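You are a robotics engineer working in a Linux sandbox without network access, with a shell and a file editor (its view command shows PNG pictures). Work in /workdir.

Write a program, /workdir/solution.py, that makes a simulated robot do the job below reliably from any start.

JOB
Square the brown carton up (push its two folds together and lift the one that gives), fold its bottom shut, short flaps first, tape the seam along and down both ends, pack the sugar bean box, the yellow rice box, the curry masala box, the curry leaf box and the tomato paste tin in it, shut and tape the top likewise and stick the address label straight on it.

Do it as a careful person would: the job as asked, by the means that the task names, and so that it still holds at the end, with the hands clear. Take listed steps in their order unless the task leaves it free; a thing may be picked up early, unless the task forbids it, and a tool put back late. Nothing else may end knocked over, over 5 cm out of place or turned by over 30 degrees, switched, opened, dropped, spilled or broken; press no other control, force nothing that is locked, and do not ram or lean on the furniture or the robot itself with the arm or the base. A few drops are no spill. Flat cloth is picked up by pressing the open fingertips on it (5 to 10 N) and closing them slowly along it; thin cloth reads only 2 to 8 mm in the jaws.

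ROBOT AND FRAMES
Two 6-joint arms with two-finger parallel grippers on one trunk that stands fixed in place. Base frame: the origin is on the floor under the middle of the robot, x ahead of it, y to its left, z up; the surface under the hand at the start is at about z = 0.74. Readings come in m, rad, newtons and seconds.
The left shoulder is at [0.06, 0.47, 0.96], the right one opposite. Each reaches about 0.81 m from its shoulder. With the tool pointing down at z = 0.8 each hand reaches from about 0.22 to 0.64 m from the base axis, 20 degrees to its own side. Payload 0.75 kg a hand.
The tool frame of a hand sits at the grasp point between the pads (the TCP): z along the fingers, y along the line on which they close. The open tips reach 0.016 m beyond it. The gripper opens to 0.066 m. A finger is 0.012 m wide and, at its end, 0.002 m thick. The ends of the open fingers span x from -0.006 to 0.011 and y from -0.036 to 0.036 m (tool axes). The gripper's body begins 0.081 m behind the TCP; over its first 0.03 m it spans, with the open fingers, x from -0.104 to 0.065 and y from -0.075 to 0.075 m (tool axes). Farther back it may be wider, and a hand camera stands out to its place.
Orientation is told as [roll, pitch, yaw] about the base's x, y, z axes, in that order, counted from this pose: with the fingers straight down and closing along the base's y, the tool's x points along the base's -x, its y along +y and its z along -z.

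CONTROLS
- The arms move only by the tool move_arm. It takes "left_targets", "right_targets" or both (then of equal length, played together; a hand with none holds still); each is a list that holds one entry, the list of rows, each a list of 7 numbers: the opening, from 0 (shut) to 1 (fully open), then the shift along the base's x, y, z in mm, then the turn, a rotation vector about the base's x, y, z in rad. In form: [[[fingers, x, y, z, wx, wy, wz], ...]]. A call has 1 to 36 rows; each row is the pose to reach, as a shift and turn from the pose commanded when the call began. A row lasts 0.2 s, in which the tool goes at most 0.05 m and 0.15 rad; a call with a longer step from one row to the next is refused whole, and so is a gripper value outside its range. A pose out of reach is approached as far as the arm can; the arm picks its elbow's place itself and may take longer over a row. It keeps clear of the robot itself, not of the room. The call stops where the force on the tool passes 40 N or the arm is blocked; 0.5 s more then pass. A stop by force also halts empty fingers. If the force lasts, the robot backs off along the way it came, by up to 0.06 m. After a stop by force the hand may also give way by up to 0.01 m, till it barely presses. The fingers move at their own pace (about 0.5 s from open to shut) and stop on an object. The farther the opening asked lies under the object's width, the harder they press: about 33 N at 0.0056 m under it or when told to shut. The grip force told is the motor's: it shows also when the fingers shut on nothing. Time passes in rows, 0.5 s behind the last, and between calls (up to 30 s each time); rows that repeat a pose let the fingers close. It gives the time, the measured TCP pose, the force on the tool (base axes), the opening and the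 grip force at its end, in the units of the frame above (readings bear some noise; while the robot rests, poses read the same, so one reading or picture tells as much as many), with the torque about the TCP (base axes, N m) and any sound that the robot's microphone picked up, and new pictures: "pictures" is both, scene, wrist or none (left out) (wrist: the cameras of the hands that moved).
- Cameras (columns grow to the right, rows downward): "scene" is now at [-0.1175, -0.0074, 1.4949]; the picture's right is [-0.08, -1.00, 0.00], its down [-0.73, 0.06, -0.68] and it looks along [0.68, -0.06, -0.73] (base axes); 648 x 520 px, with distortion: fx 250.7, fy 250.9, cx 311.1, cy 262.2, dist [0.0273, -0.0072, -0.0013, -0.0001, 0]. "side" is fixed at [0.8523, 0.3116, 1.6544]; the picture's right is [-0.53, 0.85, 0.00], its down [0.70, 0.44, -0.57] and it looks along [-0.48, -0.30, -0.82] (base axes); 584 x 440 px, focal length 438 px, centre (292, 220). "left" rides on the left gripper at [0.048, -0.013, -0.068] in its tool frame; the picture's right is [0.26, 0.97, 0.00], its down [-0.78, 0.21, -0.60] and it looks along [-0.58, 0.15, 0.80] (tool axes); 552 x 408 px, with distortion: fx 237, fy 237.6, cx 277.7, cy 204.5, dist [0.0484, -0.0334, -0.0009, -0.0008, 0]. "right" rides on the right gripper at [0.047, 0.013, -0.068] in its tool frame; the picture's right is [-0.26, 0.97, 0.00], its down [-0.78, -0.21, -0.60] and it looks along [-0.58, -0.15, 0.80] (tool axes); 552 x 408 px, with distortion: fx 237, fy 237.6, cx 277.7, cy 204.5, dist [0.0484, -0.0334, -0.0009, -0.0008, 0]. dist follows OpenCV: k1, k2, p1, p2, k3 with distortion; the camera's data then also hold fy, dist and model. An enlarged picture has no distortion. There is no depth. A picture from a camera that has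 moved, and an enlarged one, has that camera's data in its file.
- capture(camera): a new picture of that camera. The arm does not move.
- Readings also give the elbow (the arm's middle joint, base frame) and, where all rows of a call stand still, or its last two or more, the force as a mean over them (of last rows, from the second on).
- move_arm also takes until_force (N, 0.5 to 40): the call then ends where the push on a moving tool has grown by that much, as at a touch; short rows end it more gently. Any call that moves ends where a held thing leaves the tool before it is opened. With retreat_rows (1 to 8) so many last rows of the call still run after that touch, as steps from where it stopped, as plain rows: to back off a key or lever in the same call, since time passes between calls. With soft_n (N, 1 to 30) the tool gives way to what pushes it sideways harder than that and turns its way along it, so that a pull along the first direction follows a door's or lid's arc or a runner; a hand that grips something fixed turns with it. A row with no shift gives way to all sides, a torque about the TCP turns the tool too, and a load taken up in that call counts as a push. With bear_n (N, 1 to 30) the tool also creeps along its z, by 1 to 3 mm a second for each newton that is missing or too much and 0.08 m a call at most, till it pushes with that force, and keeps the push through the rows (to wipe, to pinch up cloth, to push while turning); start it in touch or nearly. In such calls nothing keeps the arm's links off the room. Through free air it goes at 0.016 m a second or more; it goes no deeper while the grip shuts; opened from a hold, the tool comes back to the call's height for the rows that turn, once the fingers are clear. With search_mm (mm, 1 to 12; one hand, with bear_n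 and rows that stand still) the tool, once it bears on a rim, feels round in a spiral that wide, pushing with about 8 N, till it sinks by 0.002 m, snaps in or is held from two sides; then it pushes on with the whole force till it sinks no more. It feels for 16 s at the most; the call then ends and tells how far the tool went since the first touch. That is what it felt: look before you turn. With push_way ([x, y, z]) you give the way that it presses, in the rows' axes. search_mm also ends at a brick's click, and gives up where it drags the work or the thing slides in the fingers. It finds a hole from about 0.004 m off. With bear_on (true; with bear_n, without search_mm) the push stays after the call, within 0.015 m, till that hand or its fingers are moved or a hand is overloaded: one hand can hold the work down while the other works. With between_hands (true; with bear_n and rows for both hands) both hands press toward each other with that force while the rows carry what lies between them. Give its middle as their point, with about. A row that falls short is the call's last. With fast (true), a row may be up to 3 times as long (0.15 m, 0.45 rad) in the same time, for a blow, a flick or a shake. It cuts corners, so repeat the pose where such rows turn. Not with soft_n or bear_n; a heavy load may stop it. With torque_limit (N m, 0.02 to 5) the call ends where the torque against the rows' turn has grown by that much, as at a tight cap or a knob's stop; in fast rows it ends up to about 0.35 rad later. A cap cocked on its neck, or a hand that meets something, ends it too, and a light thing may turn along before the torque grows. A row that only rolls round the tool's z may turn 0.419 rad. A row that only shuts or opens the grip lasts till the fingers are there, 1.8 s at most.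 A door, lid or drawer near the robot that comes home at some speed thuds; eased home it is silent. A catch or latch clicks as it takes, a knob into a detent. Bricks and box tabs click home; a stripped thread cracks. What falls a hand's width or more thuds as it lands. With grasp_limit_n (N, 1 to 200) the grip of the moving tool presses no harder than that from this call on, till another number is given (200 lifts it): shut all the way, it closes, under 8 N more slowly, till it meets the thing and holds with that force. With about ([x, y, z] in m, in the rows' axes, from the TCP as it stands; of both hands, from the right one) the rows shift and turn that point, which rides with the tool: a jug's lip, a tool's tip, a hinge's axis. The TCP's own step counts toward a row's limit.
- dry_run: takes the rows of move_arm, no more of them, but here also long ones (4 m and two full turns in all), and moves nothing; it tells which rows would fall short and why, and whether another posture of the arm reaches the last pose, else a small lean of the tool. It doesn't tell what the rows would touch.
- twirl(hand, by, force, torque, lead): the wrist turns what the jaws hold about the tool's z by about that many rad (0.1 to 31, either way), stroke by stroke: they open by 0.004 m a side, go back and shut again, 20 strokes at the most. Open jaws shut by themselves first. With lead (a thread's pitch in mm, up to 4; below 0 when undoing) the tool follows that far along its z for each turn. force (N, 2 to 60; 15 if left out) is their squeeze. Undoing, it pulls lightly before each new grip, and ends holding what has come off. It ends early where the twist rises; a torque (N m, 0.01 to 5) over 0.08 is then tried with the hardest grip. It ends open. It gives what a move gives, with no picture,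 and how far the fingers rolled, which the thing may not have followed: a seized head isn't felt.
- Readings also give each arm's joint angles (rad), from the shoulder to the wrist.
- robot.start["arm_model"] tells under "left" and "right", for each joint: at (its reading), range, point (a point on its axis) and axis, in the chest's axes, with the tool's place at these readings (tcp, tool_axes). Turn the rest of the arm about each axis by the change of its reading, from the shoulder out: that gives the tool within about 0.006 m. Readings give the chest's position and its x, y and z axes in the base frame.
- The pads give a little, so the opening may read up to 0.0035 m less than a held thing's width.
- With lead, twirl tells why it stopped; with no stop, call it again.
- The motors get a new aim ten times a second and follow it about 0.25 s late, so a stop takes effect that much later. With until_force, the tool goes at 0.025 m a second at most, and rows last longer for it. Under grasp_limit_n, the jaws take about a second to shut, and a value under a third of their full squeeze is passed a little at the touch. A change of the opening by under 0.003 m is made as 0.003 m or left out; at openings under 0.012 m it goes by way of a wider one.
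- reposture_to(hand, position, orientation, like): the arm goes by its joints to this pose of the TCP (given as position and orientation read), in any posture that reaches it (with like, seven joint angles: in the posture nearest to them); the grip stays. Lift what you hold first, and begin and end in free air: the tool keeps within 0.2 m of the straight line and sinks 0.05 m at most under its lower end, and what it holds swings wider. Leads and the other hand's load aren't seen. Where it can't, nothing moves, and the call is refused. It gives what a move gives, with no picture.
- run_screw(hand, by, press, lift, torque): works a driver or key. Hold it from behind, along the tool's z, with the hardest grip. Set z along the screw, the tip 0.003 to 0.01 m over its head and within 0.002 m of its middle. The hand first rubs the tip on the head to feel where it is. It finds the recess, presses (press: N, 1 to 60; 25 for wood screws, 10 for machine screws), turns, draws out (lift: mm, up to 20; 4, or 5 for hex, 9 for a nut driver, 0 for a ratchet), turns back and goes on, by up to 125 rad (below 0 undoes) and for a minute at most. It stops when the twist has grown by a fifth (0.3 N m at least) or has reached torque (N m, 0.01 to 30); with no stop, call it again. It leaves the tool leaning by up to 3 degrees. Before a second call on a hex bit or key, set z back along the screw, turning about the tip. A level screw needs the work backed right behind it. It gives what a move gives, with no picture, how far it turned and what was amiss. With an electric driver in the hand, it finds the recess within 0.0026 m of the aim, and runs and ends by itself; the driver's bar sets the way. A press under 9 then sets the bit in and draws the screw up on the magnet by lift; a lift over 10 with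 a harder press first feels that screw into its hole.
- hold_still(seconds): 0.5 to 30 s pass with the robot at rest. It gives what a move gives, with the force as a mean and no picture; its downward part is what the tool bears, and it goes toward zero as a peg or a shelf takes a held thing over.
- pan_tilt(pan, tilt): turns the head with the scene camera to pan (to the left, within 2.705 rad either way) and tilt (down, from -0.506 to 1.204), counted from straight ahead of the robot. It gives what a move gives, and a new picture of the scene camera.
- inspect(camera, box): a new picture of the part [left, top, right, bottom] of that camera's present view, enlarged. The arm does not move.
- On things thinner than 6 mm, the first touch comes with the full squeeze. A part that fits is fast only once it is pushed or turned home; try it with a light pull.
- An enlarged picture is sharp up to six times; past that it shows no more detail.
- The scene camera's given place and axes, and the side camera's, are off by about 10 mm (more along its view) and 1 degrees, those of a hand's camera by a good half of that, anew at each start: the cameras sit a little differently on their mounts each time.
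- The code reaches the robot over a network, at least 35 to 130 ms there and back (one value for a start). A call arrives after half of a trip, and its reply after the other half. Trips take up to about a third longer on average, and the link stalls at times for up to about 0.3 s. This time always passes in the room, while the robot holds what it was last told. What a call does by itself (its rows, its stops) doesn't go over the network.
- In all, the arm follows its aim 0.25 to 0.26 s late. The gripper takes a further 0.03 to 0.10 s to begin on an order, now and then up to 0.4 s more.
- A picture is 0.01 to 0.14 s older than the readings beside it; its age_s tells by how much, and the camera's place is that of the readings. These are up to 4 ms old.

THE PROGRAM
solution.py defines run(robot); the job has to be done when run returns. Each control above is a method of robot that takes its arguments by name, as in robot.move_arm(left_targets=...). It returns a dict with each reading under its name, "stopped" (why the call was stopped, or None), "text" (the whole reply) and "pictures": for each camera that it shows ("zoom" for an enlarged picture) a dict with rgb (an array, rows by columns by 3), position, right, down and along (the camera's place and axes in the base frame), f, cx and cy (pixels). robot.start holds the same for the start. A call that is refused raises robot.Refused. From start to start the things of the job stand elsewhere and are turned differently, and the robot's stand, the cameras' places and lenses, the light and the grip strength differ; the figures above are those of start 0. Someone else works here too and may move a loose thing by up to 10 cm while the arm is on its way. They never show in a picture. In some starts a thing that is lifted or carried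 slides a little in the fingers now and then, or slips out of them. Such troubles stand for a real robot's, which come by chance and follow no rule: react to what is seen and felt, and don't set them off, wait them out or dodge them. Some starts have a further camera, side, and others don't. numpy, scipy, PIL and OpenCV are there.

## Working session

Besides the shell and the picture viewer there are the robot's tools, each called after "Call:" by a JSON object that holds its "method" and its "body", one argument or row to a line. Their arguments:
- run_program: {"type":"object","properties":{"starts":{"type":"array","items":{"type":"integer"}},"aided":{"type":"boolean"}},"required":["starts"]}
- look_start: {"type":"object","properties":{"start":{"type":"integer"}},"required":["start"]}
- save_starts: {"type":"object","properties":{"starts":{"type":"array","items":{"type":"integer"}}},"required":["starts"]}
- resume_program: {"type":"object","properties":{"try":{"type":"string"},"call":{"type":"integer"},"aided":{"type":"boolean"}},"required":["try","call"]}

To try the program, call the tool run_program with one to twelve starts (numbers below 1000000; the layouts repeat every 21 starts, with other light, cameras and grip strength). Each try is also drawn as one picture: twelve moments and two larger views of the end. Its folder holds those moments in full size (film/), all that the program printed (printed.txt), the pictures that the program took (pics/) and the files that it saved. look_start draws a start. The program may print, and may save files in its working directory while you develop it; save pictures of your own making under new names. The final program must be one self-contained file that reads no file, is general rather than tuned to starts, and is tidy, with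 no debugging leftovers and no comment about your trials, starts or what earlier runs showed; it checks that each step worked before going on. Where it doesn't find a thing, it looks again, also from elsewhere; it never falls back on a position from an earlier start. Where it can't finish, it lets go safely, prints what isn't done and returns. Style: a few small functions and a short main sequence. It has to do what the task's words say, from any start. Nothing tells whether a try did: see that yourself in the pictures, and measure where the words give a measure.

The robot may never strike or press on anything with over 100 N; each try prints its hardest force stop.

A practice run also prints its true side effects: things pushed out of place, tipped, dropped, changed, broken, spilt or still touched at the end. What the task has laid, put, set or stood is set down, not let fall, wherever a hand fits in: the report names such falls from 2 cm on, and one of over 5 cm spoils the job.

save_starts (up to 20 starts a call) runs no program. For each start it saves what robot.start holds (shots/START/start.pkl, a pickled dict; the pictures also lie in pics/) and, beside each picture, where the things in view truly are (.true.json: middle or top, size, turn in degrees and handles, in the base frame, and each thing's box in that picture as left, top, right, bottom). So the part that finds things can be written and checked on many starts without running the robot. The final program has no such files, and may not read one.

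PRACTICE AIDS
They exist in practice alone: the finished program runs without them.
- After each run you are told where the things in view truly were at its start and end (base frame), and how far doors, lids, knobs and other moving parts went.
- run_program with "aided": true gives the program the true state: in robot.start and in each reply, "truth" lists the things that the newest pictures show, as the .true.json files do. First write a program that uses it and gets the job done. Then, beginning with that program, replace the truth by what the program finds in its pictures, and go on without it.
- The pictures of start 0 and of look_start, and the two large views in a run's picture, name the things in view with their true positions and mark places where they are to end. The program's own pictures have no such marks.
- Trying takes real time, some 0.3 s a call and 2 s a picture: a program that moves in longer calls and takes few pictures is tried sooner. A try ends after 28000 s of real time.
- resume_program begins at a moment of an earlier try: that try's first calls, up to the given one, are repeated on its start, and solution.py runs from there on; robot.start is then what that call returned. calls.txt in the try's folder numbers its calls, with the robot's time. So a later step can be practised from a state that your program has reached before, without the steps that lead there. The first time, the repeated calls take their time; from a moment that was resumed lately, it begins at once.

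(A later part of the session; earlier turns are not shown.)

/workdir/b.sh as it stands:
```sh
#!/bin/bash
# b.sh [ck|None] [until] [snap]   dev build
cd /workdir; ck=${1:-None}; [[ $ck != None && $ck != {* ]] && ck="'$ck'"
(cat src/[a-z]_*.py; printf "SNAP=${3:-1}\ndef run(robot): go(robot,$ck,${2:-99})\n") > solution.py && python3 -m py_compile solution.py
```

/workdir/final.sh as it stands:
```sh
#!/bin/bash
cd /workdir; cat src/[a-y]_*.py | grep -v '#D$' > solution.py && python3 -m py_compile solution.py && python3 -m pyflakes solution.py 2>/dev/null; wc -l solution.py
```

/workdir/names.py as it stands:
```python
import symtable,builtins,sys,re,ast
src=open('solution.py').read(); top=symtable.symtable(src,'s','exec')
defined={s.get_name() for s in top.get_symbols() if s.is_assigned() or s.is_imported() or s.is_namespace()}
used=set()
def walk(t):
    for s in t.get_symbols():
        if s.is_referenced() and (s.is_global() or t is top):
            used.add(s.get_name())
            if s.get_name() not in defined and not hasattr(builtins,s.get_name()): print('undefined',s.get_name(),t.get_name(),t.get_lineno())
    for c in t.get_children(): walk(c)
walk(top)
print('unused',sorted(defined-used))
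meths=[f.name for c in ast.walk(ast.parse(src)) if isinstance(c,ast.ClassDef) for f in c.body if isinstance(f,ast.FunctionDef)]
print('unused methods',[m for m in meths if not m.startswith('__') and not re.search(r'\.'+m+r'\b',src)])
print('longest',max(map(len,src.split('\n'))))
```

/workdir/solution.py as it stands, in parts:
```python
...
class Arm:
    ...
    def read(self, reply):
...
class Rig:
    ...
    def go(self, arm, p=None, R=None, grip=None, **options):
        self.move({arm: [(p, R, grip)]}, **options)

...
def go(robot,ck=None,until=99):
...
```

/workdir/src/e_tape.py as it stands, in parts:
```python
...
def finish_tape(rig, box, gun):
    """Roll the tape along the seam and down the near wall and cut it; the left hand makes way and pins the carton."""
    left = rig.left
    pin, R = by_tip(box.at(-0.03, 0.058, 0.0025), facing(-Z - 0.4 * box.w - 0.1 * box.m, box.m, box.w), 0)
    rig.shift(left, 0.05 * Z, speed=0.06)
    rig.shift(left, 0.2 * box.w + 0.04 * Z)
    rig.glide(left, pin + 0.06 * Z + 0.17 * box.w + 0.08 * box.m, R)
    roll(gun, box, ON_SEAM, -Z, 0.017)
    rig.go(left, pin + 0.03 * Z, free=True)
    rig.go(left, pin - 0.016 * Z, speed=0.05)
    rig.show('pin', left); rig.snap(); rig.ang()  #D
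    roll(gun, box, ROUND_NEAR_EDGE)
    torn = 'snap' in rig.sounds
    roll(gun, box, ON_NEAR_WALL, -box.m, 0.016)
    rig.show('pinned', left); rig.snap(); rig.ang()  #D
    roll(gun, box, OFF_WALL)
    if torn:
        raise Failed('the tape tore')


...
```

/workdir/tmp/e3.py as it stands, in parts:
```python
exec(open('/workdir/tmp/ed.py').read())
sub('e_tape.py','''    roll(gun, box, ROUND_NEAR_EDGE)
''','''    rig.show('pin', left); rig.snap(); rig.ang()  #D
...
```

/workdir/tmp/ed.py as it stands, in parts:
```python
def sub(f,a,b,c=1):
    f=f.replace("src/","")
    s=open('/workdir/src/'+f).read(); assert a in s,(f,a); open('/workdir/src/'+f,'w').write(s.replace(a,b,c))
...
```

Call:
{"method": "resume_program", "body": {
  "try": "107_start120",
  "call": 200,
  "aided": true
}}

```text
start 120: the program ran to its end; ended at 476 s after 122 calls; force stops 0; side effects: none; picture: runs/109_start120/film.png
truly, at the start (base frame, m): sugar bean box middle [0.371, 0.172, 0.761], turned 0.0 degrees; brown carton inside top [0.455, -0.044, 0.828], turned -83.0 degrees; yellow rice box middle [0.377, 0.255, 0.761], turned 5.0 degrees; curry masala box middle [0.526, 0.137, 0.755], turned 1.0 degrees; curry leaf box middle [0.51, 0.327, 0.754], turned 44.0 degrees; tomato paste tin middle [0.352, -0.362, 0.759], turned -66.0 degrees; address label middle [0.7, 0.152, 0.815], turned -80.0 degrees; brown carton left bottom flap middle [0.406, -0.015, 0.749], turned to 0.0 degrees (shut 90.0, open 0.0); brown carton front bottom flap middle [0.406, -0.05, 0.742], turned to 0.0 degrees (shut 90.0, open 0.0); brown carton back bottom flap middle [0.427, -0.219, 0.752], turned to 0.0 degrees (shut 90.0, open 0.0); brown carton left wall middle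 [0.495, -0.004, 0.749], turned to 2.0 degrees (shut 90.0, open 0.0); brown carton right bottom flap middle [0.435, -0.253, 0.745], turned to -0.0 degrees (shut 90.0, open 0.0); brown carton back wall middle [0.52, -0.208, 0.752], turned to 178.0 degrees (shut 90.0, open 0.0); brown carton left top flap middle [0.585, 0.007, 0.749], turned to 0.0 degrees (shut 90.0, open 0.0)
truly, at the end (base frame, m): brown carton middle [0.378, -0.151, 0.876], turned -17.0 degrees; sugar bean box middle [0.371, 0.172, 0.761], turned 0.0 degrees; brown carton inside top [0.404, -0.068, 0.921], turned -17.0 degrees; yellow rice box middle [0.377, 0.255, 0.761], turned 5.0 degrees; curry masala box middle [0.527, 0.216, 0.755], turned 0.0 degrees; curry leaf box middle [0.51, 0.327, 0.754], turned 44.0 degrees; tomato paste tin middle [0.352, -0.362, 0.759], turned -66.0 degrees; address label middle [0.7, 0.152, 0.815], turned -80.0 degrees; brown carton front bottom flap middle [0.391, -0.11, 0.927], turned to 90.2 degrees (shut 90.0, open 0.0); brown carton front top flap middle [0.379, -0.15, 0.783], turned to 1.1 degrees (shut 90.0, open 0.0); brown carton right bottom flap middle [0.483, -0.09, 0.922], turned to 91.6 degrees (shut 90.0, open 0.0); red tape gun middle [0.578, -0.405, 0.769], turned 10.0 degrees; brown carton left bottom flap middle [0.331, -0.047, 0.923], turned to 90.0 degrees (shut 90.0, open 0.0); brown carton right wall middle [0.523, -0.104, 0.876], turned to 87.7 degrees (shut 90.0, open 0.0); brown carton back bottom flap middle [0.423, -0.028, 0.927], turned to 90.3 degrees (shut 90.0, open 0.0); brown carton left wall middle [0.29, -0.033, 0.876], turned to 87.7 degrees (shut 90.0, open 0.0)
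truly, parts that move: brown carton left bottom flap turns from 90 (shut) to 0 (open) degrees: 0 at the start, 0 to 96.8 on the way, 90 at the end; brown carton front bottom flap turns from 90 (shut) to 0 (open) degrees: 0 at the start, -0.6 to 90.3 on the way, 90.2 at the end; brown carton back bottom flap turns from 90 (shut) to 0 (open) degrees: 0 at the start, -1.4 to 90.3 on the way, 90.3 at the end; brown carton left wall turns from 90 (shut) to 0 (open) degrees: 2 at the start, 2 to 87.7 on the way, 87.7 at the end; brown carton right bottom flap turns from 90 (shut) to 0 (open) degrees: -0 at the start, -0 to 97.6 on the way, 91.6 at the end; brown carton back wall turns from 90 (shut) to 0 (open) degrees: 178 at the start, 92.3 to 178 on the way, 92.3 at the end; brown carton left top flap turns from 90 (shut) to 0 (open) degrees: 0 at the start, 0 to 0 on the way, 0 at the end; brown carton front top flap turns from 90 (shut) to 0 (open) degrees: 0 at the start, 0 to 2.4 on the way, 1.1 at the end
```

```bash
cd /workdir && grep -E "^  [0-9]+ \(|pin" runs/109_start120/log.txt | tail -20 | cut -c1-190; python3 - <<'EOF'
import glob,cv2,numpy as np
fs=sorted(glob.glob('/workdir/runs/109_start120/pics/*_scene.png'))[-15:-2:2]
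ims=[cv2.resize(cv2.imread(f)[120:400,170:450],None,fx=1.3,fy=1.3) for f in fs][:6]
cv2.imwrite('/workdir/tmp/m.png',np.vstack([np.hstack(ims[:3]),np.hstack(ims[3:6])])); print(fs)
EOF
```

```text
  262 (0.08, -0.011, 10.0, -0.006, 3.3) [-3. -2. 20.] [-4.  4.  3.]  [-2.4 -1.7  0.4] ([0.361, -0.144, 0.876], -21.0, 90) L [-1.8 -0.   5.3] [-5.5  3.2 -1.2]
  264 (0.16, -0.011, 15.0, -0.006, 3.3) [-3. -1. 20.] [-3.  7.  6.] rr [-2.8 -1.2  0.9] ([0.361, -0.144, 0.876], -21.0, 90) L [-1.3 -0.2  5.7] [-4.   2.1 -1.8]
  266 (0.24, -0.011, 25.0, -0.006, 2.5) [-13.  -4.  16.] [-1.  0.  7.] rr [-1.1 -2.7  1.8] ([0.361, -0.144, 0.877], -21.0, 90) L [-0.7 -0.2  6. ] [-3.   2.6 -0.1]
[269] pin l p[ 0.443 -0.014  0.944] dp[ 1 -2 16] dR[-1.2 -0.7  0. ] f[ 8 -7  9] w0.066 q[0.8 0.8 0.7 0.3 1.3 2. ]
  273 (0.256, -0.002, 25.0) [3. 0. 7.] [ 0.  8. -1.]  [-1.2  0.2  0.3] ([0.361, -0.145, 0.876], -21.0, 90) L [ 0.3 -2.3 16.3] [ 6.2 -5.4  6.6]
  276 (0.27, -0.004, 30.0) [ 3. -1. -0.] [-3. -7. -8.] r [-0.1  0.1  0.4] ([0.361, -0.145, 0.876], -21.0, 90) L [ 0.3 -2.4 16.4] [ 6.1 -4.2  6. ]
  278 (0.274, -0.008, 45.0) [ 1. -2.  2.] [-4. -7. -6.]  [-0.1  0.2 -0.1] ([0.361, -0.145, 0.876], -21.0, 90) L [ 0.3 -2.4 16.5] [ 4.7 -4.8  5.4]
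  280 (0.266, -0.016, 58.0) [-1. -3. -1.] [-1.  0. -2.]  [0.1 0.1 0.2] ([0.361, -0.145, 0.876], -21.0, 90) L [ 0.3 -2.4 16.6] [ 3.6 -3.6  4.7]
  283 (0.248, -0.016, 58.0) [ 7. -1. -0.] [ 8.  7. -4.]  [-0.8  1.5  0.5] ([0.366, -0.147, 0.876], -19.0, 90) L [ 1.3 -2.9 16.4] [ 9.8 -9.4  7.6]
  285 (0.226, -0.018, 58.0) [14.  1. -2.] [10.  7. -5.] r [-1.2  2.2  0.8] ([0.37, -0.149, 0.876], -18.0, 90) L [ 1.9 -2.7 16.8] [10.  -9.2  5.6]
  287 (0.226, -0.018, 58.0) [12.  2. -2.] [10.  7. -4.]  [-1.2  2.3  0.9] ([0.373, -0.15, 0.876], -18.0, 90) L [ 2.1 -2.5 16.8] [ 8.7 -6.9  6.5]
  290 (0.226, -0.035, 58.0) [ 8. -0. -6.] [ 5. -0. -1.] r [-0.5  1.7  0.9] ([0.378, -0.151, 0.876], -17.0, 90) L [ 2.1 -2.2 16.8] [ 7.1 -7.7  4.4]
  292 (0.226, -0.058, 57.0) [ 7.  1. -6.] [ 4.  1. -2.]  [-0.5  1.2  0.7] ([0.378, -0.151, 0.876], -17.0, 90) L [ 2.  -2.2 16.8] [ 6.9 -6.2  4. ]
  295 (0.228, -0.058, 50.0) [5. 1. 1.] [ 5.  8. -5.]  [-1.   1.3  0.5] ([0.378, -0.151, 0.876], -17.0, 90) L [ 2.  -2.4 16.6] [ 5.9 -4.8  4. ]
  297 (0.231, -0.058, 44.0) [4. 2. 4.] [ 3.  0. -7.]  [-1.2  1.1  0.4] ([0.378, -0.151, 0.876], -17.0, 90) L [ 1.9 -2.4 16.6] [ 5.7 -5.2  3.5]
  299 (0.234, -0.058, 38.0) [4. 4. 6.] [ 3. -0. -7.]  [-1.4  1.   0.5] ([0.378, -0.151, 0.876], -17.0, 90) L [ 1.8 -2.4 16.6] [ 5.1 -3.4  3. ]
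  301 (0.238, -0.058, 32.0) [5. 4. 8.] [ 3.  0. -7.]  [-1.7  0.9  0.5] ([0.378, -0.151, 0.876], -17.0, 90) L [ 1.7 -2.3 16.6] [ 4.2 -4.2  2.7]
[301] pinned l p[ 0.444 -0.014  0.944] dp[ 2 -2 17] dR[-1.5 -1.2  0.2] f[ 4 -4  3] w0.0657 q[0.8 0.8 0.7 0.3 1.3 2. ]
  305 (0.29, -0.045, 35.0) [ 3. -2. -1.] [-2. -7. -7.]  [0.  0.4 0.2] ([0.379, -0.151, 0.876], -17.0, 90) L [ 1.5 -2.2 16.8] [ 4.2 -2.3  1.4]
  307 (0.31, 0.03, 50.0) [ 1. -1. -0.] [-5. -8. -8.]  [-0.4  0.4 -0.1] ([0.378, -0.151, 0.876], -17.0, 90) L [ 1.4 -2.1 16.8] [ 3.  -2.4  2.6]
['/workdir/runs/109_start120/pics/316_scene.png', '/workdir/runs/109_start120/pics/321_scene.png', '/workdir/runs/109_start120/pics/325_scene.png', '/workdir/runs/109_start120/pics/330_scene.png', '/workdir/runs/109_start120/pics/335_scene.png', '/workdir/runs/109_start120/pics/339_scene.png', '/workdir/runs/109_start120/pics/343_scene.png']
```

View /workdir/tmp/m.png

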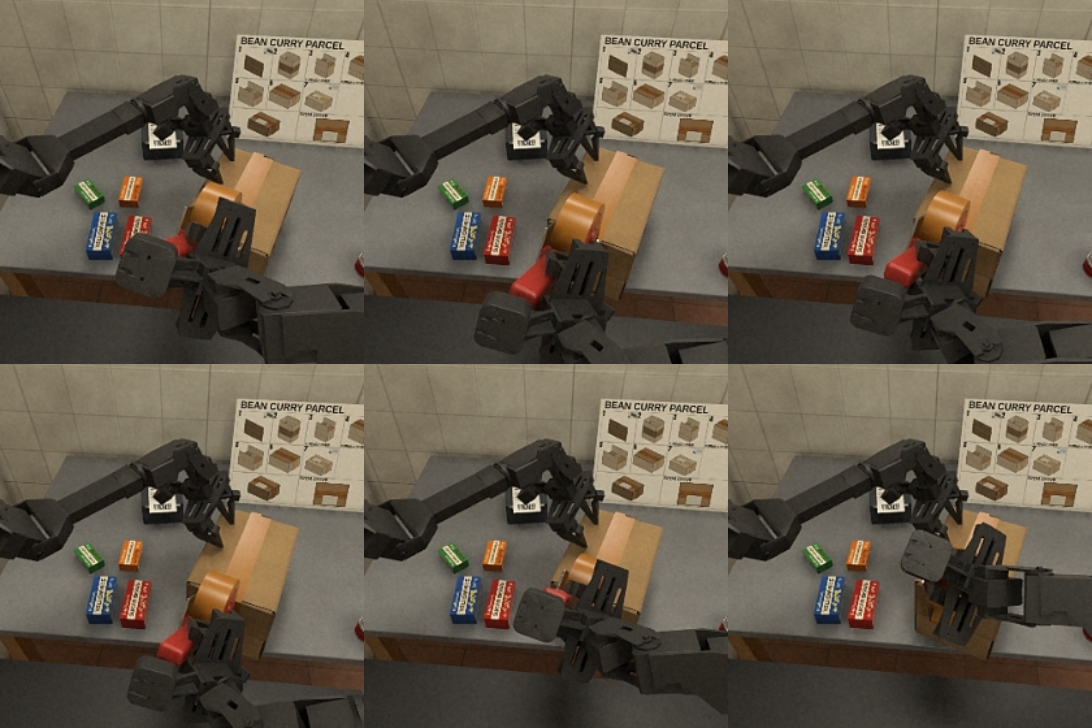

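```bash
cd /workdir && python3 - <<'EOF'
exec(open('/workdir/tmp/ed.py').read())
sub('e_tape.py','rig.go(left, pin - 0.016 * Z, speed=0.05)','rig.go(left, pin - 0.027 * Z, speed=0.05)')
EOF
./b.sh 107_start120/ck200 5 2 && sed -i 's/^def run(robot): go/_f=finish_tape\ndef finish_tape(rig,box,gun):\n    _f(rig,box,gun); raise SystemExit\ndef run(robot): go/' solution.py && python3 -m py_compile solution.py && grep -c "pin - 0.027" solution.py
```

```text
1
```

Call:
{"method": "resume_program", "body": {
  "try": "107_start120",
  "call": 200,
  "aided": true
}}

```text
start 120: the program ran to its end; ended at 478 s after 122 calls; force stops 0; side effects: none; picture: runs/110_start120/film.png
truly, at the start (base frame, m): sugar bean box middle [0.371, 0.172, 0.761], turned 0.0 degrees; brown carton inside top [0.455, -0.044, 0.828], turned -83.0 degrees; yellow rice box middle [0.377, 0.255, 0.761], turned 5.0 degrees; curry masala box middle [0.526, 0.137, 0.755], turned 1.0 degrees; curry leaf box middle [0.51, 0.327, 0.754], turned 44.0 degrees; tomato paste tin middle [0.352, -0.362, 0.759], turned -66.0 degrees; address label middle [0.7, 0.152, 0.815], turned -80.0 degrees; brown carton left bottom flap middle [0.406, -0.015, 0.749], turned to 0.0 degrees (shut 90.0, open 0.0); brown carton front bottom flap middle [0.406, -0.05, 0.742], turned to 0.0 degrees (shut 90.0, open 0.0); brown carton back bottom flap middle [0.427, -0.219, 0.752], turned to 0.0 degrees (shut 90.0, open 0.0); brown carton left wall middle [0.495, -0.004, 0.749], turned to 2.0 degrees (shut 90.0, open 0.0); brown carton right bottom flap middle [0.435, -0.253, 0.745], turned to -0.0 degrees (shut 90.0, open 0.0); brown carton back wall middle [0.52, -0.208, 0.752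], turned to 178.0 degrees (shut 90.0, open 0.0); brown carton left top flap middle [0.585, 0.007, 0.749], turned to 0.0 degrees (shut 90.0, open 0.0)
truly, at the end (base frame, m): brown carton middle [0.361, -0.146, 0.876], turned -21.0 degrees; sugar bean box middle [0.371, 0.172, 0.761], turned 0.0 degrees; brown carton inside top [0.392, -0.065, 0.921], turned -21.0 degrees; yellow rice box middle [0.377, 0.255, 0.761], turned 5.0 degrees; curry masala box middle [0.527, 0.216, 0.755], turned 0.0 degrees; curry leaf box middle [0.51, 0.327, 0.754], turned 44.0 degrees; tomato paste tin middle [0.352, -0.362, 0.759], turned -66.0 degrees; address label middle [0.7, 0.152, 0.815], turned -80.0 degrees; brown carton front bottom flap middle [0.377, -0.106, 0.927], turned to 90.2 degrees (shut 90.0, open 0.0); brown carton right bottom flap middle [0.469, -0.092, 0.922], turned to 91.6 degrees (shut 90.0, open 0.0); brown carton front top flap middle [0.362, -0.145, 0.783], turned to 2.1 degrees (shut 90.0, open 0.0); red tape gun middle [0.58, -0.405, 0.769], turned 10.0 degrees; brown carton right wall middle [0.509, -0.109, 0.876], turned to 87.7 degrees (shut 90.0, open 0.0); brown carton left bottom flap middle [0.321, -0.04, 0.923], turned to 90.2 degrees (shut 90.0, open 0.0); brown carton back bottom flap middle [0.413, -0.026, 0.927], turned to 90.3 degrees (shut 90.0, open 0.0); brown carton left wall middle [0.281, -0.023, 0.876], turned to 87.7 degrees (shut 90.0, open 0.0)
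truly, parts that move: brown carton left bottom flap turns from 90 (shut) to 0 (open) degrees: 0 at the start, 0 to 96.8 on the way, 90.2 at the end; brown carton front bottom flap turns from 90 (shut) to 0 (open) degrees: 0 at the start, -0.6 to 90.3 on the way, 90.2 at the end; brown carton back bottom flap turns from 90 (shut) to 0 (open) degrees: 0 at the start, -1.4 to 90.3 on the way, 90.3 at the end; brown carton left wall turns from 90 (shut) to 0 (open) degrees: 2 at the start, 2 to 87.8 on the way, 87.7 at the end; brown carton right bottom flap turns from 90 (shut) to 0 (open) degrees: -0 at the start, -0 to 97.6 on the way, 91.6 at the end; brown carton back wall turns from 90 (shut) to 0 (open) degrees: 178 at the start, 92.2 to 178 on the way, 92.3 at the end; brown carton left top flap turns from 90 (shut) to 0 (open) degrees: 0 at the start, 0 to 0 on the way, 0 at the end; brown carton front top flap turns from 90 (shut) to 0 (open) degrees: 0 at the start, 0 to 2.1 on the way, 2.1 at the end
```

```bash
cd /workdir && grep -E "^  [0-9]+ \(|pin|snap" runs/110_start120/log.txt | tail -18 | cut -c1-170
cat src/h_label.py
```

```text
  268 (0.24, -0.011, 25.0, -0.006, 2.5) [-16.  -2.  16.] [-1. -5.  8.] rr [-0.8 -3.1  1.9] ([0.361, -0.144, 0.876], -21.0, 90) L [-1.4 -0.1  4.9] [-2.5  1.6 -0.6]
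[271] pin l p[ 0.441 -0.015  0.944] dp[-1 -3 27] dR[-2.3 -0.8  0.4] f[-4  4 11] w0.066 q[0.8 0.8 0.8 0.3 1.3 2. ]
  275 (0.256, -0.002, 25.0) [1. 2. 6.] [ 1.  9. -0.] r [-0.8  0.1  0.4] ([0.36, -0.147, 0.876], -21.0, 90) L [-1.4 -2.9 27.1] [-6.1  6.9 10. ]
  278 (0.27, -0.004, 30.0) [-1. -0. -3.] [-3. -7. -7.]  [ 0.2 -0.1 -0.1] ([0.36, -0.147, 0.876], -21.0, 90) L [-1.4 -3.  27.1] [-5.1  6.7 11.1]
  280 (0.274, -0.008, 45.0) [ 1.  0. -1.] [-4. -7. -7.]  [-0.   0.1 -0.1] ([0.36, -0.147, 0.876], -21.0, 90) L [-1.4 -3.  27.1] [-4.8  5.7 11.2]
  282 (0.266, -0.016, 58.0) [-2. -2. -2.] [-2. -4. -3.]  [ 0.7 -0.6 -0.1] ([0.36, -0.147, 0.876], -21.0, 90) L [-1.4 -3.1 27.1] [-3.9  5.7 10.9]
  285 (0.248, -0.016, 58.0) [ 9.  2. -1.] [ 9.  8. -4.]  [-1.   1.5  0.4] ([0.36, -0.147, 0.876], -21.0, 90) L [-1.3 -3.1 27.1] [-3.4  4.6 11.1]
  287 (0.226, -0.018, 58.0) [16.  3. -3.] [11.  7. -5.] r [-1.2  2.3  0.8] ([0.36, -0.147, 0.876], -21.0, 90) L [-1.3 -3.1 27.1] [-2.1  2.6 11.2]
  290 (0.226, -0.035, 58.0) [15.  3. -9.] [ 7.  1. -1.] r [-0.5  1.9  0.6] ([0.361, -0.148, 0.876], -21.0, 90) L [-0.6 -3.9 26.9] [ 6.4 -5.5 18.6]
  292 (0.226, -0.058, 57.0) [14.  4. -8.] [ 7.  1. -0.]  [-0.9  1.7  0.7] ([0.361, -0.148, 0.876], -21.0, 90) L [-0.6 -3.8 26.9] [ 5.9 -5.7 17.9]
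  295 (0.228, -0.058, 50.0) [12.  3. -0.] [ 8.  6. -3.]  [-1.   1.3  0.9] ([0.361, -0.148, 0.876], -21.0, 90) L [-0.6 -3.8 26.9] [ 5.2 -4.3 17.3]
  297 (0.231, -0.058, 44.0) [13.  7.  3.] [ 5.  0. -5.]  [-1.5  1.4  0.9] ([0.361, -0.148, 0.876], -21.0, 90) L [-0.5 -3.8 26.9] [ 3.6 -2.8 16.6]
  299 (0.234, -0.058, 38.0) [12.  9.  8.] [ 7.  2. -4.]  [-2.2  1.4  0.7] ([0.361, -0.148, 0.876], -21.0, 90) L [-0.6 -3.7 26.9] [ 2.5 -2.2 16.1]
  301 (0.238, -0.058, 32.0) [13.  9.  9.] [ 6.  1. -4.]  [-2.1  1.4  0.7] ([0.361, -0.148, 0.876], -21.0, 90) L [-0.6 -3.7 26.9] [ 2.3 -0.5 15.8]
[301] pinned l p[ 0.442 -0.015  0.944] dp[-1 -4 27] dR[-2.6 -0.8  0.6] f[ 2  0 16] w0.0657 q[0.8 0.8 0.8 0.3 1.3 2. ]
  305 (0.29, -0.045, 35.0) [-1.  0. -2.] [-3. -7. -7.]  [0.2 0.1 0.1] ([0.361, -0.148, 0.876], -21.0, 90) L [-0.6 -3.7 26.9] [ 2.1  0.1 16.1]
[306]  text: ['heard: snap']
  307 (0.31, 0.03, 50.0) [-0. -1. -2.] [-5. -7. -6.]  [ 0.1 -0.2 -0.2] ([0.361, -0.148, 0.876], -21.0, 90) L [-0.7 -3.7 26.9] [ 2.1 -0.7 15.1]


# ---------------------------------------------------------------- the label

THIRD = 0.038
LID = 0.0025
LABEL_ACROSS = 0.041


class Label(Held):
    """The address label, pinched by its free end. Its axes start there: along it, to its left, and up."""

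    def __init__(self, arm, skew, flip, slope):
        self.arm, self.slope = arm, slope
        self.axes = tool(heading(np.radians(skew)), flip * Z).T
        self.origin = vec(0.005, 0, TIP) - self.axes @ vec(0.015 - 0.00005 * abs(skew), -0.0003 * skew, 0)
        self.pitch = rot(np.cross(Z, heading(np.radians(skew))), 13)

    def taking(self, pose):
        """The way of the hand to the label on its feeder, and the pose to which it lifts it."""
        axes = about_z(pose[2])
        p, R = self.tool_pose(vec(*pose[:2], TABLE + FEEDER_TOP + 0.006) - 1.5 * THIRD * axes[:, 0], axes @ self.pitch)
        back = 0.03 * unit(R[:, 2] * [1, 1, 0])
        return [(p - back + 0.14 * Z, R), (p - back, R), (p, R), (p + 0.14 * Z, R)]

    def laying(self, box, hang, up=0.0):
        """The tool pose while the label's other end rests on the carton and its loose part slopes by so many degrees."""
        axes = rot(box.w, self.slope) @ np.column_stack([-box.m, box.w, Z])
        fold = box.at(-1.5 * THIRD, LABEL_ACROSS, LID + 0.001 + up) + 2 * THIRD * rot(box.w, hang) @ box.m
        return self.tool_pose(fold - THIRD * axes[:, 0], axes)

    def measure(self, view):
        """See how the label hangs in the fingers; gives how much of its outline was found."""
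        arm = self.arm

        def held(x):
            return self.origin + self.axes @ vec(x[0], x[1], 0), self.axes @ about_z(x[2])

        def shape(x):
            origin, axes = held(x)
            at, axes, parts = arm.p + arm.R @ origin, arm.R @ axes, []
            for bend in x[3:]:
                axes = axes @ about_y(bend)
                parts.append(at + block((0, THIRD), (-0.038, 0.038), (0,)) @ axes.T)
                at = at + THIRD * axes[:, 0]
            return parts

        x, support = fit([view], [LABEL.mask(view, arm.p)], shape, vec(0, 0, 0, 0, 0.22, 0.06),
                         vec(0.005, 0.008, 0.15, 0.05, 0.1, 0.05), (0.025, 0.012, 0.006, 0.004))
        draw(view, 'lab', shape(x)); log('label', (x[:2] * 1000).round(1), np.degrees(x[2:]).round(1), round(support, 2))  #D
        self.origin, self.axes = held(x)
        return support


def plan_label(arm, pose, box):
    """The pinch that has the most room, both at the feeder and on the carton."""
    solids = np.array([STAND, block((0, 1), (-1, 1), (0.6, TABLE)), *on_table(FEEDER[:1], pose), solid((0.247, 0.177, 0.105), box.pose)])

    def merit(skew, flip, slope):
        label = Label(arm, skew, flip, slope)
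        ways = label.taking(pose), [label.laying(box, hang) for hang in (45, 0)]
        room = [clearance(p + hand_points(opening) @ R.T, solids) for way, opening in zip(ways, (0.026, 0)) for p, R in way]
        margin = min(arm.posture(way)[1] for way in ways)
        DBG[skew, flip, slope] = (np.round(room, 3), round(margin, 2))  #D
        return min(*room[:4], 0.008) + min(*room[4:], 0.008) + 0.2 * min(margin, 0.12) - 0.00003 * (abs(skew) + slope)

    best = max(itertools.product(range(30, -91, -15), (1, -1), (30, 38, 46)), key=lambda choice: merit(*choice))
    log(best, DBG[best])  #D
    return Label(arm, *best)


def pressing(box, along, across, up):
    closing_line = heading(max(box.pose[2], WORKING_YAW))
    return by_tip(box.at(along, LABEL_ACROSS + across, LID + up), facing(0.27 * box.w - Z, closing_line, -box.w))


def pat(rig, box, along):
    """Press one half of the label down with both fingertips of the right hand, and stay on it."""
    way = [pressing(box, along, across, up) for across in (0.025, -0.025, 0) for up in (0.014, -0.005, -0.005, 0.014)]
    rig.move({rig.right: way[:-1]}, speed=0.04)
    rig.show('pat', rig.right); rig.snap(); rig.thing('label')  #D


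def fetch_label(job, box):
    """Take the label off its feeder and hold it over its place, with the right hand looking on."""
    rig, (left, right) = job.rig, job.rig.arms
    job.bench.seek_label()
    label = plan_label(left, job.bench.label, box)
    way = label.taking(job.bench.label)
    rig.reach(left, way, 0.4, height=0.95)
    rig.go(left, *way[1], speed=0.1, free=True)
    rig.go(left, *way[2], speed=0.04, free=True)
    rig.settle(left)
    rig.go(left, grip=0, hold=4)
    rig.show('shut', left)  #D
    rig.go(left, *way[3], speed=0.06)
    rig.sweep(left, left.posture([label.laying(box, 45, 0.08), label.laying(box, 0)])[0])
    rig.go(left, *label.laying(box, 45, 0.03), speed=0.08, free=True)
    rig.settle(left)
    rig.reach(right, [pressing(box, -0.03, -0.05, 0.14), pressing(box, -0.024, 0.025, 0)], 0.62, height=1.0)
    if label.measure(job.eyes.hand(right)) < 0.5:
        raise Failed('the label is not in the fingers')
    rig.thing('label')  #D
    return label


def stick_label(job):
    """Lay the label beside the seam and along it, and pat it down."""
    rig, (left, right) = job.rig, job.rig.arms
    job.see(closing, (90, 90))
    box = Box(job.carton, RIMS[closing])
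    label = rig.retry(lambda: fetch_label(job, box))
    rig.go(left, *label.laying(box, 45, 0.012), speed=0.04, free=True)
    rig.settle(left)
    rig.move({left: [label.laying(box, hang) for hang in (45, 35, 25, 15, 7, 0)]}, speed=0.03)
    rig.show('laid', left); rig.snap(); rig.thing('label')  #D
    rig.go(right, *pressing(box, -0.024, 0.025, 0.025), speed=0.1, free=True)
    pat(rig, box, -0.024)
    rig.go(left, grip=0.2, hold=2)
    back = -0.04 * unit(left.aim_R[:, 2] * [1, 1, 0])
    rig.shift(left, back, speed=0.02)
    rig.shift(left, 0.1 * Z + back / 2, speed=0.08)
    rig.park(left)
    rig.shift(right, 0.025 * Z, speed=0.04)
    pat(rig, box, 0.024)
    rig.shift(right, 0.1 * Z, speed=0.08)
    rig.park(right)
    job.see(closing, (90, 90))
    box = Box(job.carton, RIMS[closing])
    place = box.at(0, LABEL_ACROSS, LID)
    pose = next(LABEL.candidates(job.eyes.scene(place, 0.2), place, 0.05, place[2] - TABLE), None)
    dbg_label(job, box, pose)  #D
    if pose is None or abs(wrap(pose[2] - box.pose[2], np.pi)) > np.radians(10):
        raise Failed('the label does not lie straight on the carton')
```

```bash
cd /workdir && ./b.sh 107_start115/ck297 9 0 && tail -1 solution.py
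```

```text
def run(robot): go(robot,'107_start115/ck297',9)
```

Call:
{"method": "resume_program", "body": {
  "try": "107_start115",
  "call": 297
}}

```text
start 115: the program ran to its end; ended at 765 s after 144 calls; force stops 0; side effects: none; picture: runs/111_start115/film.png
truly, at the start (base frame, m): brown carton middle [0.336, 0.034, 0.742], turned -99.0 degrees; sugar bean box middle [0.259, 0.241, 0.761], turned 100.0 degrees; brown carton inside top [0.292, 0.041, 0.828], turned -99.0 degrees; yellow rice box middle [0.412, 0.359, 0.761], turned 23.0 degrees; curry masala box middle [0.549, 0.122, 0.755], turned -90.0 degrees; curry leaf box middle [0.425, 0.263, 0.754], turned 8.0 degrees; tomato paste tin middle [0.266, -0.374, 0.759], turned -97.0 degrees; address label middle [0.546, 0.312, 0.815], turned -83.0 degrees; brown carton back wall middle [0.309, -0.133, 0.752], turned to 178.0 degrees (shut 90.0, open 0.0); brown carton back top flap middle [0.401, -0.148, 0.752], turned to 0.0 degrees (shut 90.0, open 0.0); brown carton left wall middle [0.341, 0.069, 0.749], turned to 2.0 degrees (shut 90.0, open 0.0); brown carton front top flap middle [0.428, 0.019, 0.742], turned to 0.0 degrees (shut 90.0, open 0.0); brown carton left top flap middle [0.43, 0.055, 0.749], turned to 0.0 degrees (shut 90.0, open 0.0); brown carton back bottom flap middle [0.216, -0.118, 0.752], turned to 0.0 degrees (shut 90.0, open 0.0); brown carton front bottom flap middle [0.243, 0.049, 0.742], turned to 0.0 degrees (shut 90.0, open 0.0); brown carton left bottom flap middle [0.252, 0.083, 0.749], turned to 0.0 degrees (shut 90.0, open 0.0)
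truly, at the end (base frame, m): brown carton middle [0.353, -0.112, 0.792], turned 157.0 degrees; sugar bean box middle [0.32, -0.006, 0.768], turned 72.0 degrees; brown carton inside top [0.386, -0.032, 0.748], turned 157.0 degrees; yellow rice box middle [0.388, -0.034, 0.765], turned 67.0 degrees; curry masala box middle [0.316, -0.007, 0.804], turned -112.0 degrees; curry leaf box middle [0.388, -0.005, 0.8], turned 68.0 degrees; tomato paste tin middle [0.36, -0.07, 0.805], turned -31.0 degrees; address label middle [0.546, 0.312, 0.815], turned -83.0 degrees; red tape gun middle [0.454, -0.349, 0.769], turned 21.0 degrees; brown carton front top flap middle [0.343, -0.134, 0.879], turned to -34.1 degrees (shut 90.0, open 0.0); label feeder middle [0.572, 0.315, 0.777], turned -83.0 degrees; brown carton back top flap middle [0.423, 0.073, 0.879], turned to -33.6 degrees (shut 90.0, open 0.0); brown carton left top flap middle [0.496, -0.077, 0.882], turned to 0.0 degrees (shut 90.0, open 0.0); brown carton right top flap middle [0.271, 0.016, 0.882], turned to 0.2 degrees (shut 90.0, open 0.0)
truly, parts that move: brown carton back wall turns from 90 (shut) to 0 (open) degrees: 178 at the start, 45 to 178 on the way, 92.2 at the end; brown carton back top flap turns from 90 (shut) to 0 (open) degrees: 0 at the start, -61.5 to 2.4 on the way, -33.6 at the end; brown carton left wall turns from 90 (shut) to 0 (open) degrees: 2 at the start, 2 to 135 on the way, 87.8 at the end; brown carton front top flap turns from 90 (shut) to 0 (open) degrees: 0 at the start, -63.1 to 4.8 on the way, -34.1 at the end; brown carton left top flap turns from 90 (shut) to 0 (open) degrees: 0 at the start, 0 to 0 on the way, 0 at the end; brown carton back bottom flap turns from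 90 (shut) to 0 (open) degrees: 0 at the start, -1.5 to 90.4 on the way, 90.2 at the end; brown carton front bottom flap turns from 90 (shut) to 0 (open) degrees: 0 at the start, -1.1 to 90.3 on the way, 90.1 at the end; brown carton left bottom flap turns from 90 (shut) to 0 (open) degrees: 0 at the start, -2.1 to 147.4 on the way, 89.9 at the end
```

```bash
cd /workdir && grep -v slack runs/111_start115/log.txt | cut -c1-150 | sed -n '12,45p'; ./final.sh && python3 names.py
```

```text
[333] set l p[ 0.39  -0.035  0.784] dp[3 0 5] dR[-0.5 -0.4  0.1] f[3 0 2] w0.0551 q[ 0.9  1.1  0.8  0.2  1.2 -1.1]
see opened [ 0.384  -0.0268] [157.7 -32.6 -32.5] 1.72 
curry masala box [0.5519 0.1253 1.592 ] left 0.01
  seen None 0.22
[351] TROUBLE the curry masala box was not where it had been seen put_in:2037 pick:1976
[351]  l p[0.537 0.154 0.978] dp[-1  0  3] dR[-0.2 -0.3 -0.2] f[-1  2 -4] w0.0651 q[ 0.5  0.8  0.6  0.3  1.6 -1. ]
[351]  r p[ 0.33  -0.42   1.051] dp[0 0 1] dR[-0.  -0.1  0. ] f[0 0 0] w0.0324 q[ 0.2 -0.3  1.9 -0.   1.5  0.2]
see opened [ 0.3839 -0.0268] [157.7 -32.6 -32.2] 1.76 
curry masala box [0.5792 0.0459 1.6245] left 0.01
  seen [0.5787 0.0424 1.5898] 0.48
[368] down l p[0.578 0.063 0.769] dp[ 0 -1  1] dR[-0.1 -0.1 -0.2] f[-11   5   3] w0.0651 q[ 0.5  1.2  0.8  1.   1.  -1.6]
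drop -1
aside [0.32   0.24   1.5898] 0.023
[376] set l p[0.319 0.26  0.768] dp[ 0 -1  1] dR[ 0.2  0.1 -0.1] f[-4  2  8] w0.0489 q[ 0.2  0.5  2.4  1.6  0.8 -2.9]
[379] TROUBLE there is no room to put the curry masala box in put_in:2042
[379]  l p[0.33  0.419 1.043] dp[ 0 -1 -7] dR[ 0.1  1.  -0.4] f[ 0  1 -5] w0.0589 q[ 0.2 -0.3  1.9  0.   1.5  0.2]
[379]  r p[ 0.33  -0.42   1.051] dp[0 0 1] dR[-0.  -0.1  0.1] f[0 0 0] w0.0324 q[ 0.2 -0.3  1.9 -0.   1.5  0.2]
see opened [ 0.3839 -0.0267] [157.7 -32.6 -32.2] 1.75 
curry masala box [0.3211 0.2401 1.6049] left 0.01
  seen [0.3202 0.24   1.5932] 1.13
[389] down l p[0.321 0.238 0.771] dp[1 0 1] dR[-0. -0. -0.] f[-3  3  3] w0.0659 q[ 0.6  0.4  2.2  0.3  0.5 -1.2]
drop 0.01
[396] set l p[ 0.332 -0.014  0.825] dp[ 0 -1  0] dR[-0.3 -0.2  0.1] f[ 2 -2  6] w0.0489 q[ 1.   1.   0.8  0.3  1.5 -1. ]
see opened [ 0.3838 -0.0268] [157.7 -32.6 -32.2] 1.76 
curry leaf box [0.4278 0.2649 0.1572] left 0.01
  seen [0.4294 0.2659 0.1312] 0.99
[408] down l p[0.431 0.266 0.77 ] dp[-1  0  0] dR[-0.   0.3  0.1] f[-6  3  3] w0.0659 q[ 0.6  0.5  1.9 -0.2  0.6  0.8]
drop 0.0093
[414] set l p[0.392 0.003 0.821] dp[0 0 1] dR[ 0.  -0.3 -0. ] f[ 3 -5  5] w0.0446 q[ 1.   1.   0.7 -0.2  1.4  2.2]
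see opened [ 0.3838 -0.0268] [157.7 -32.6 -32.2] 1.75 
tomato paste tin [ 0.2707 -0.3689  0.    ] right 0.01
  seen [ 0.2716 -0.3724  0.    ] 0.62
[428] down r p[ 0.267 -0.372  0.774] dp[-2  0 -1] dR[-0.1  0.3  0. ] f[1 0 2] w0.0656 q[ 0.4  0.2  2.4  0.1  0.6 -2.9]
drop 0.01
2170 solution.py
unused ['run']
unused methods []
longest 144
```

Call:
{"method": "run_program", "body": {
  "starts": [121,122,124,125,127,128,129,131,132,133,134,135]
}}

```text
start 121: the program ran to its end; ended at 1200 s after 688 calls; force stops 0; side effects: none; picture: runs/112_start121/film.png
truly, at the start (base frame, m): brown carton middle [0.426, 0.072, 0.742], turned -91.0 degrees; sugar bean box middle [0.374, 0.28, 0.761], turned -72.0 degrees; brown carton inside top [0.381, 0.072, 0.828], turned -91.0 degrees; yellow rice box middle [0.278, 0.45, 0.761], turned 132.0 degrees; curry masala box middle [0.662, 0.176, 0.755], turned 43.0 degrees; curry leaf box middle [0.512, 0.318, 0.754], turned 59.0 degrees; tomato paste tin middle [0.231, -0.127, 0.759], turned 149.0 degrees; address label middle [0.618, 0.316, 0.815], turned -78.0 degrees; brown carton back bottom flap middle [0.33, -0.097, 0.752], turned to 0.0 degrees (shut 90.0, open 0.0); brown carton front bottom flap middle [0.332, 0.073, 0.742], turned to 0.0 degrees (shut 90.0, open 0.0); brown carton left bottom flap middle [0.336, 0.108, 0.749], turned to 0.0 degrees (shut 90.0, open 0.0); brown carton back wall middle [0.424, -0.098, 0.752], turned to 178.0 degrees (shut 90.0, open 0.0); brown carton left wall middle [0.426, 0.107, 0.749], turned to 2.0 degrees (shut 90.0, open 0.0); label feeder middle [0.643, 0.321, 0.777], turned -78.0 degrees; brown carton left top flap middle [0.516, 0.106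, 0.749], turned to 0.0 degrees (shut 90.0, open 0.0); brown carton back top flap middle [0.517, -0.1, 0.752], turned to 0.0 degrees (shut 90.0, open 0.0)
truly, at the end (base frame, m): brown carton middle [0.346, -0.122, 0.792], turned 158.0 degrees; sugar bean box middle [0.31, -0.015, 0.768], turned -110.0 degrees; brown carton inside top [0.379, -0.042, 0.748], turned 158.0 degrees; yellow rice box middle [0.377, -0.05, 0.764], turned 68.0 degrees; curry masala box middle [0.308, -0.015, 0.804], turned -114.0 degrees; curry leaf box middle [0.381, -0.018, 0.799], turned 67.0 degrees; address label middle [0.387, -0.001, 0.845], turned -112.0 degrees; red tape gun middle [0.391, -0.341, 0.769], turned 6.0 degrees; brown carton front top flap middle [0.363, -0.082, 0.843], turned to 89.9 degrees (shut 90.0, open 0.0); brown carton left top flap middle [0.448, -0.072, 0.839], turned to 90.0 degrees (shut 90.0, open 0.0); label feeder middle [0.644, 0.321, 0.777], turned -78.0 degrees; brown carton left wall middle [0.489, -0.087, 0.792], turned to 87.9 degrees (shut 90.0, open 0.0)
truly, parts that move: brown carton back bottom flap turns from 90 (shut) to 0 (open) degrees: 0 at the start, -1.4 to 90.4 on the way, 90 at the end; brown carton front bottom flap turns from 90 (shut) to 0 (open) degrees: 0 at the start, -1.5 to 90.3 on the way, 90 at the end; brown carton left bottom flap turns from 90 (shut) to 0 (open) degrees: 0 at the start, -1.4 to 149.3 on the way, 89.7 at the end; brown carton back wall turns from 90 (shut) to 0 (open) degrees: 178 at the start, 45 to 178 on the way, 92.1 at the end; brown carton left wall turns from 90 (shut) to 0 (open) degrees: 2 at the start, 2 to 135 on the way, 87.9 at the end; brown carton left top flap turns from 90 (shut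) to 0 (open) degrees: 0 at the start, 0 to 148.8 on the way, 90 at the end; brown carton back top flap turns from 90 (shut) to 0 (open) degrees: 0 at the start, -63.3 to 90.3 on the way, 90.3 at the end; brown carton front top flap turns from 90 (shut) to 0 (open) degrees: 0 at the start, -63.2 to 90.3 on the way, 89.9 at the end
The carton is packed, taped and labelled.

start 122: the program ran to its end; ended at 1183 s after 636 calls; force stops 0; side effects: none; picture: runs/112_start122/film.png
truly, at the start (base frame, m): brown carton middle [0.344, 0.074, 0.742], turned -91.0 degrees; sugar bean box middle [0.3, 0.341, 0.761], turned -34.0 degrees; brown carton inside top [0.299, 0.075, 0.828], turned -91.0 degrees; yellow rice box middle [0.273, 0.48, 0.761], turned -105.0 degrees; curry masala box middle [0.382, 0.482, 0.755], turned -92.0 degrees; curry leaf box middle [0.431, 0.358, 0.754], turned 75.0 degrees; tomato paste tin middle [0.231, -0.248, 0.759], turned 164.0 degrees; address label middle [0.606, 0.322, 0.815], turned -69.0 degrees; brown carton front bottom flap middle [0.25, 0.076, 0.742], turned to 0.0 degrees (shut 90.0, open 0.0); brown carton left bottom flap middle [0.255, 0.111, 0.749], turned to 0.0 degrees (shut 90.0, open 0.0); brown carton back bottom flap middle [0.247, -0.094, 0.752], turned to 0.0 degrees (shut 90.0, open 0.0); brown carton back wall middle [0.34, -0.096, 0.752], turned to 178.0 degrees (shut 90.0, open 0.0); brown carton left wall middle [0.345, 0.109, 0.749], turned to 2.0 degrees (shut 90.0, open 0.0); brown carton front top flap middle [0.438, 0.072, 0.742], turned to 0.0 degrees (shut 90.0, open 0.0); brown carton left top flap middle [0.435, 0.107, 0.749], turned to 0.0 degrees (shut 90.0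, open 0.0); brown carton back top flap middle [0.434, -0.098, 0.752], turned to 0.0 degrees (shut 90.0, open 0.0)
truly, at the end (base frame, m): brown carton middle [0.357, -0.121, 0.792], turned 156.0 degrees; sugar bean box middle [0.325, -0.014, 0.768], turned -110.0 degrees; brown carton inside top [0.392, -0.042, 0.748], turned 156.0 degrees; yellow rice box middle [0.393, -0.046, 0.764], turned -114.0 degrees; curry masala box middle [0.318, -0.013, 0.804], turned -111.0 degrees; curry leaf box middle [0.397, -0.013, 0.799], turned -114.0 degrees; tomato paste tin middle [0.362, -0.087, 0.804], turned -130.0 degrees; address label middle [0.404, -0.002, 0.845], turned -114.0 degrees; red tape gun middle [0.479, -0.278, 0.769], turned 15.0 degrees; brown carton front top flap middle [0.375, -0.082, 0.843], turned to 90.1 degrees (shut 90.0, open 0.0); label feeder middle [0.63, 0.331, 0.777], turned -69.0 degrees; brown carton left top flap middle [0.461, -0.075, 0.839], turned to 90.0 degrees (shut 90.0, open 0.0); brown carton left wall middle [0.501, -0.091, 0.792], turned to 88.0 degrees (shut 90.0, open 0.0)
truly, parts that move: brown carton front bottom flap turns from 90 (shut) to 0 (open) degrees: 0 at the start, 0 to 90 on the way, 90 at the end; brown carton left bottom flap turns from 90 (shut) to 0 (open) degrees: 0 at the start, -3.1 to 152 on the way, 89.7 at the end; brown carton back bottom flap turns from 90 (shut) to 0 (open) degrees: 0 at the start, 0 to 90.3 on the way, 90 at the end; brown carton back wall turns from 90 (shut) to 0 (open) degrees: 178 at the start, 45 to 178 on the way, 92 at the end; brown carton left wall turns from 90 (shut) to 0 (open) degrees: 2 at the start, 2 to 95.4 on the way, 88 at the end; brown carton front top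 flap turns from 90 (shut) to 0 (open) degrees: 0 at the start, -61.9 to 90.3 on the way, 90.1 at the end; brown carton left top flap turns from 90 (shut) to 0 (open) degrees: 0 at the start, 0 to 147.5 on the way, 90 at the end; brown carton back top flap turns from 90 (shut) to 0 (open) degrees: 0 at the start, -62.4 to 90.3 on the way, 90.3 at the end
The carton is packed, taped and labelled.

start 124: the program ran to its end; ended at 1040 s after 567 calls; force stops 0; side effects: none; picture: runs/112_start124/film.png
truly, at the start (base frame, m): brown carton middle [0.432, 0.092, 0.742], turned -94.0 degrees; sugar bean box middle [0.329, 0.267, 0.761], turned -9.0 degrees; brown carton inside top [0.387, 0.095, 0.828], turned -94.0 degrees; yellow rice box middle [0.358, 0.428, 0.761], turned -88.0 degrees; curry masala box middle [0.663, 0.2, 0.755], turned 85.0 degrees; curry leaf box middle [0.545, 0.343, 0.754], turned 129.0 degrees; tomato paste tin middle [0.309, -0.321, 0.759], turned -118.0 degrees; address label middle [0.646, 0.345, 0.815], turned -92.0 degrees; brown carton left bottom flap middle [0.344, 0.133, 0.749], turned to 0.0 degrees (shut 90.0, open 0.0); brown carton back bottom flap middle [0.326, -0.071, 0.752], turned to 0.0 degrees (shut 90.0, open 0.0); brown carton left wall middle [0.434, 0.127, 0.749], turned to 2.0 degrees (shut 90.0, open 0.0); brown carton front bottom flap middle [0.338, 0.098, 0.742], turned to 0.0 degrees (shut 90.0, open 0.0); brown carton back wall middle [0.42, -0.077, 0.752], turned to 178.0 degrees (shut 90.0, open 0.0); brown carton left top flap middle [0.524, 0.121, 0.749], turned to 0.0 degrees (shut 90.0, open 0.0); label feeder middle [0.672, 0.344, 0.777], turned -92.0 degrees; brown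 carton back top flap middle [0.514, -0.084, 0.752], turned to 0.0 degrees (shut 90.0, open 0.0)
truly, at the end (base frame, m): brown carton middle [0.354, -0.12, 0.792], turned 156.0 degrees; sugar bean box middle [0.323, -0.013, 0.768], turned -111.0 degrees; brown carton inside top [0.389, -0.04, 0.748], turned 156.0 degrees; curry masala box middle [0.319, -0.014, 0.804], turned -118.0 degrees; curry leaf box middle [0.395, -0.013, 0.799], turned -116.0 degrees; tomato paste tin middle [0.361, -0.08, 0.804], turned -57.0 degrees; address label middle [0.399, 0.005, 0.845], turned -114.0 degrees; red tape gun middle [0.487, -0.372, 0.769], turned 35.0 degrees; brown carton front top flap middle [0.372, -0.08, 0.843], turned to 90.1 degrees (shut 90.0, open 0.0); brown carton left top flap middle [0.458, -0.073, 0.838], turned to 90.9 degrees (shut 90.0, open 0.0); label feeder middle [0.672, 0.344, 0.777], turned -92.0 degrees
truly, parts that move: brown carton left bottom flap turns from 90 (shut) to 0 (open) degrees: 0 at the start, -0.7 to 152.9 on the way, 89.7 at the end; brown carton back bottom flap turns from 90 (shut) to 0 (open) degrees: 0 at the start, -1.4 to 90.4 on the way, 90 at the end; brown carton left wall turns from 90 (shut) to 0 (open) degrees: 2 at the start, 2 to 135 on the way, 87.8 at the end; brown carton front bottom flap turns from 90 (shut) to 0 (open) degrees: 0 at the start, -1.3 to 90.3 on the way, 90 at the end; brown carton back wall turns from 90 (shut) to 0 (open) degrees: 178 at the start, 45 to 178 on the way, 92.2 at the end; brown carton left top flap turns from 90 (shut) to 0 (open) degrees: 0 at the start, 0 to 150.7 on the way, 90.9 at the end; brown carton back top flap turns from 90 (shut) to 0 (open) degrees: 0 at the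 start, -62.2 to 90.3 on the way, 90.3 at the end; brown carton front top flap turns from 90 (shut) to 0 (open) degrees: 0 at the start, -63.5 to 90.3 on the way, 90.1 at the end
The carton is packed, taped and labelled.

start 125: the program ran to its end; ended at 1031 s after 595 calls; force stops 0; side effects: none; picture: runs/112_start125/film.png
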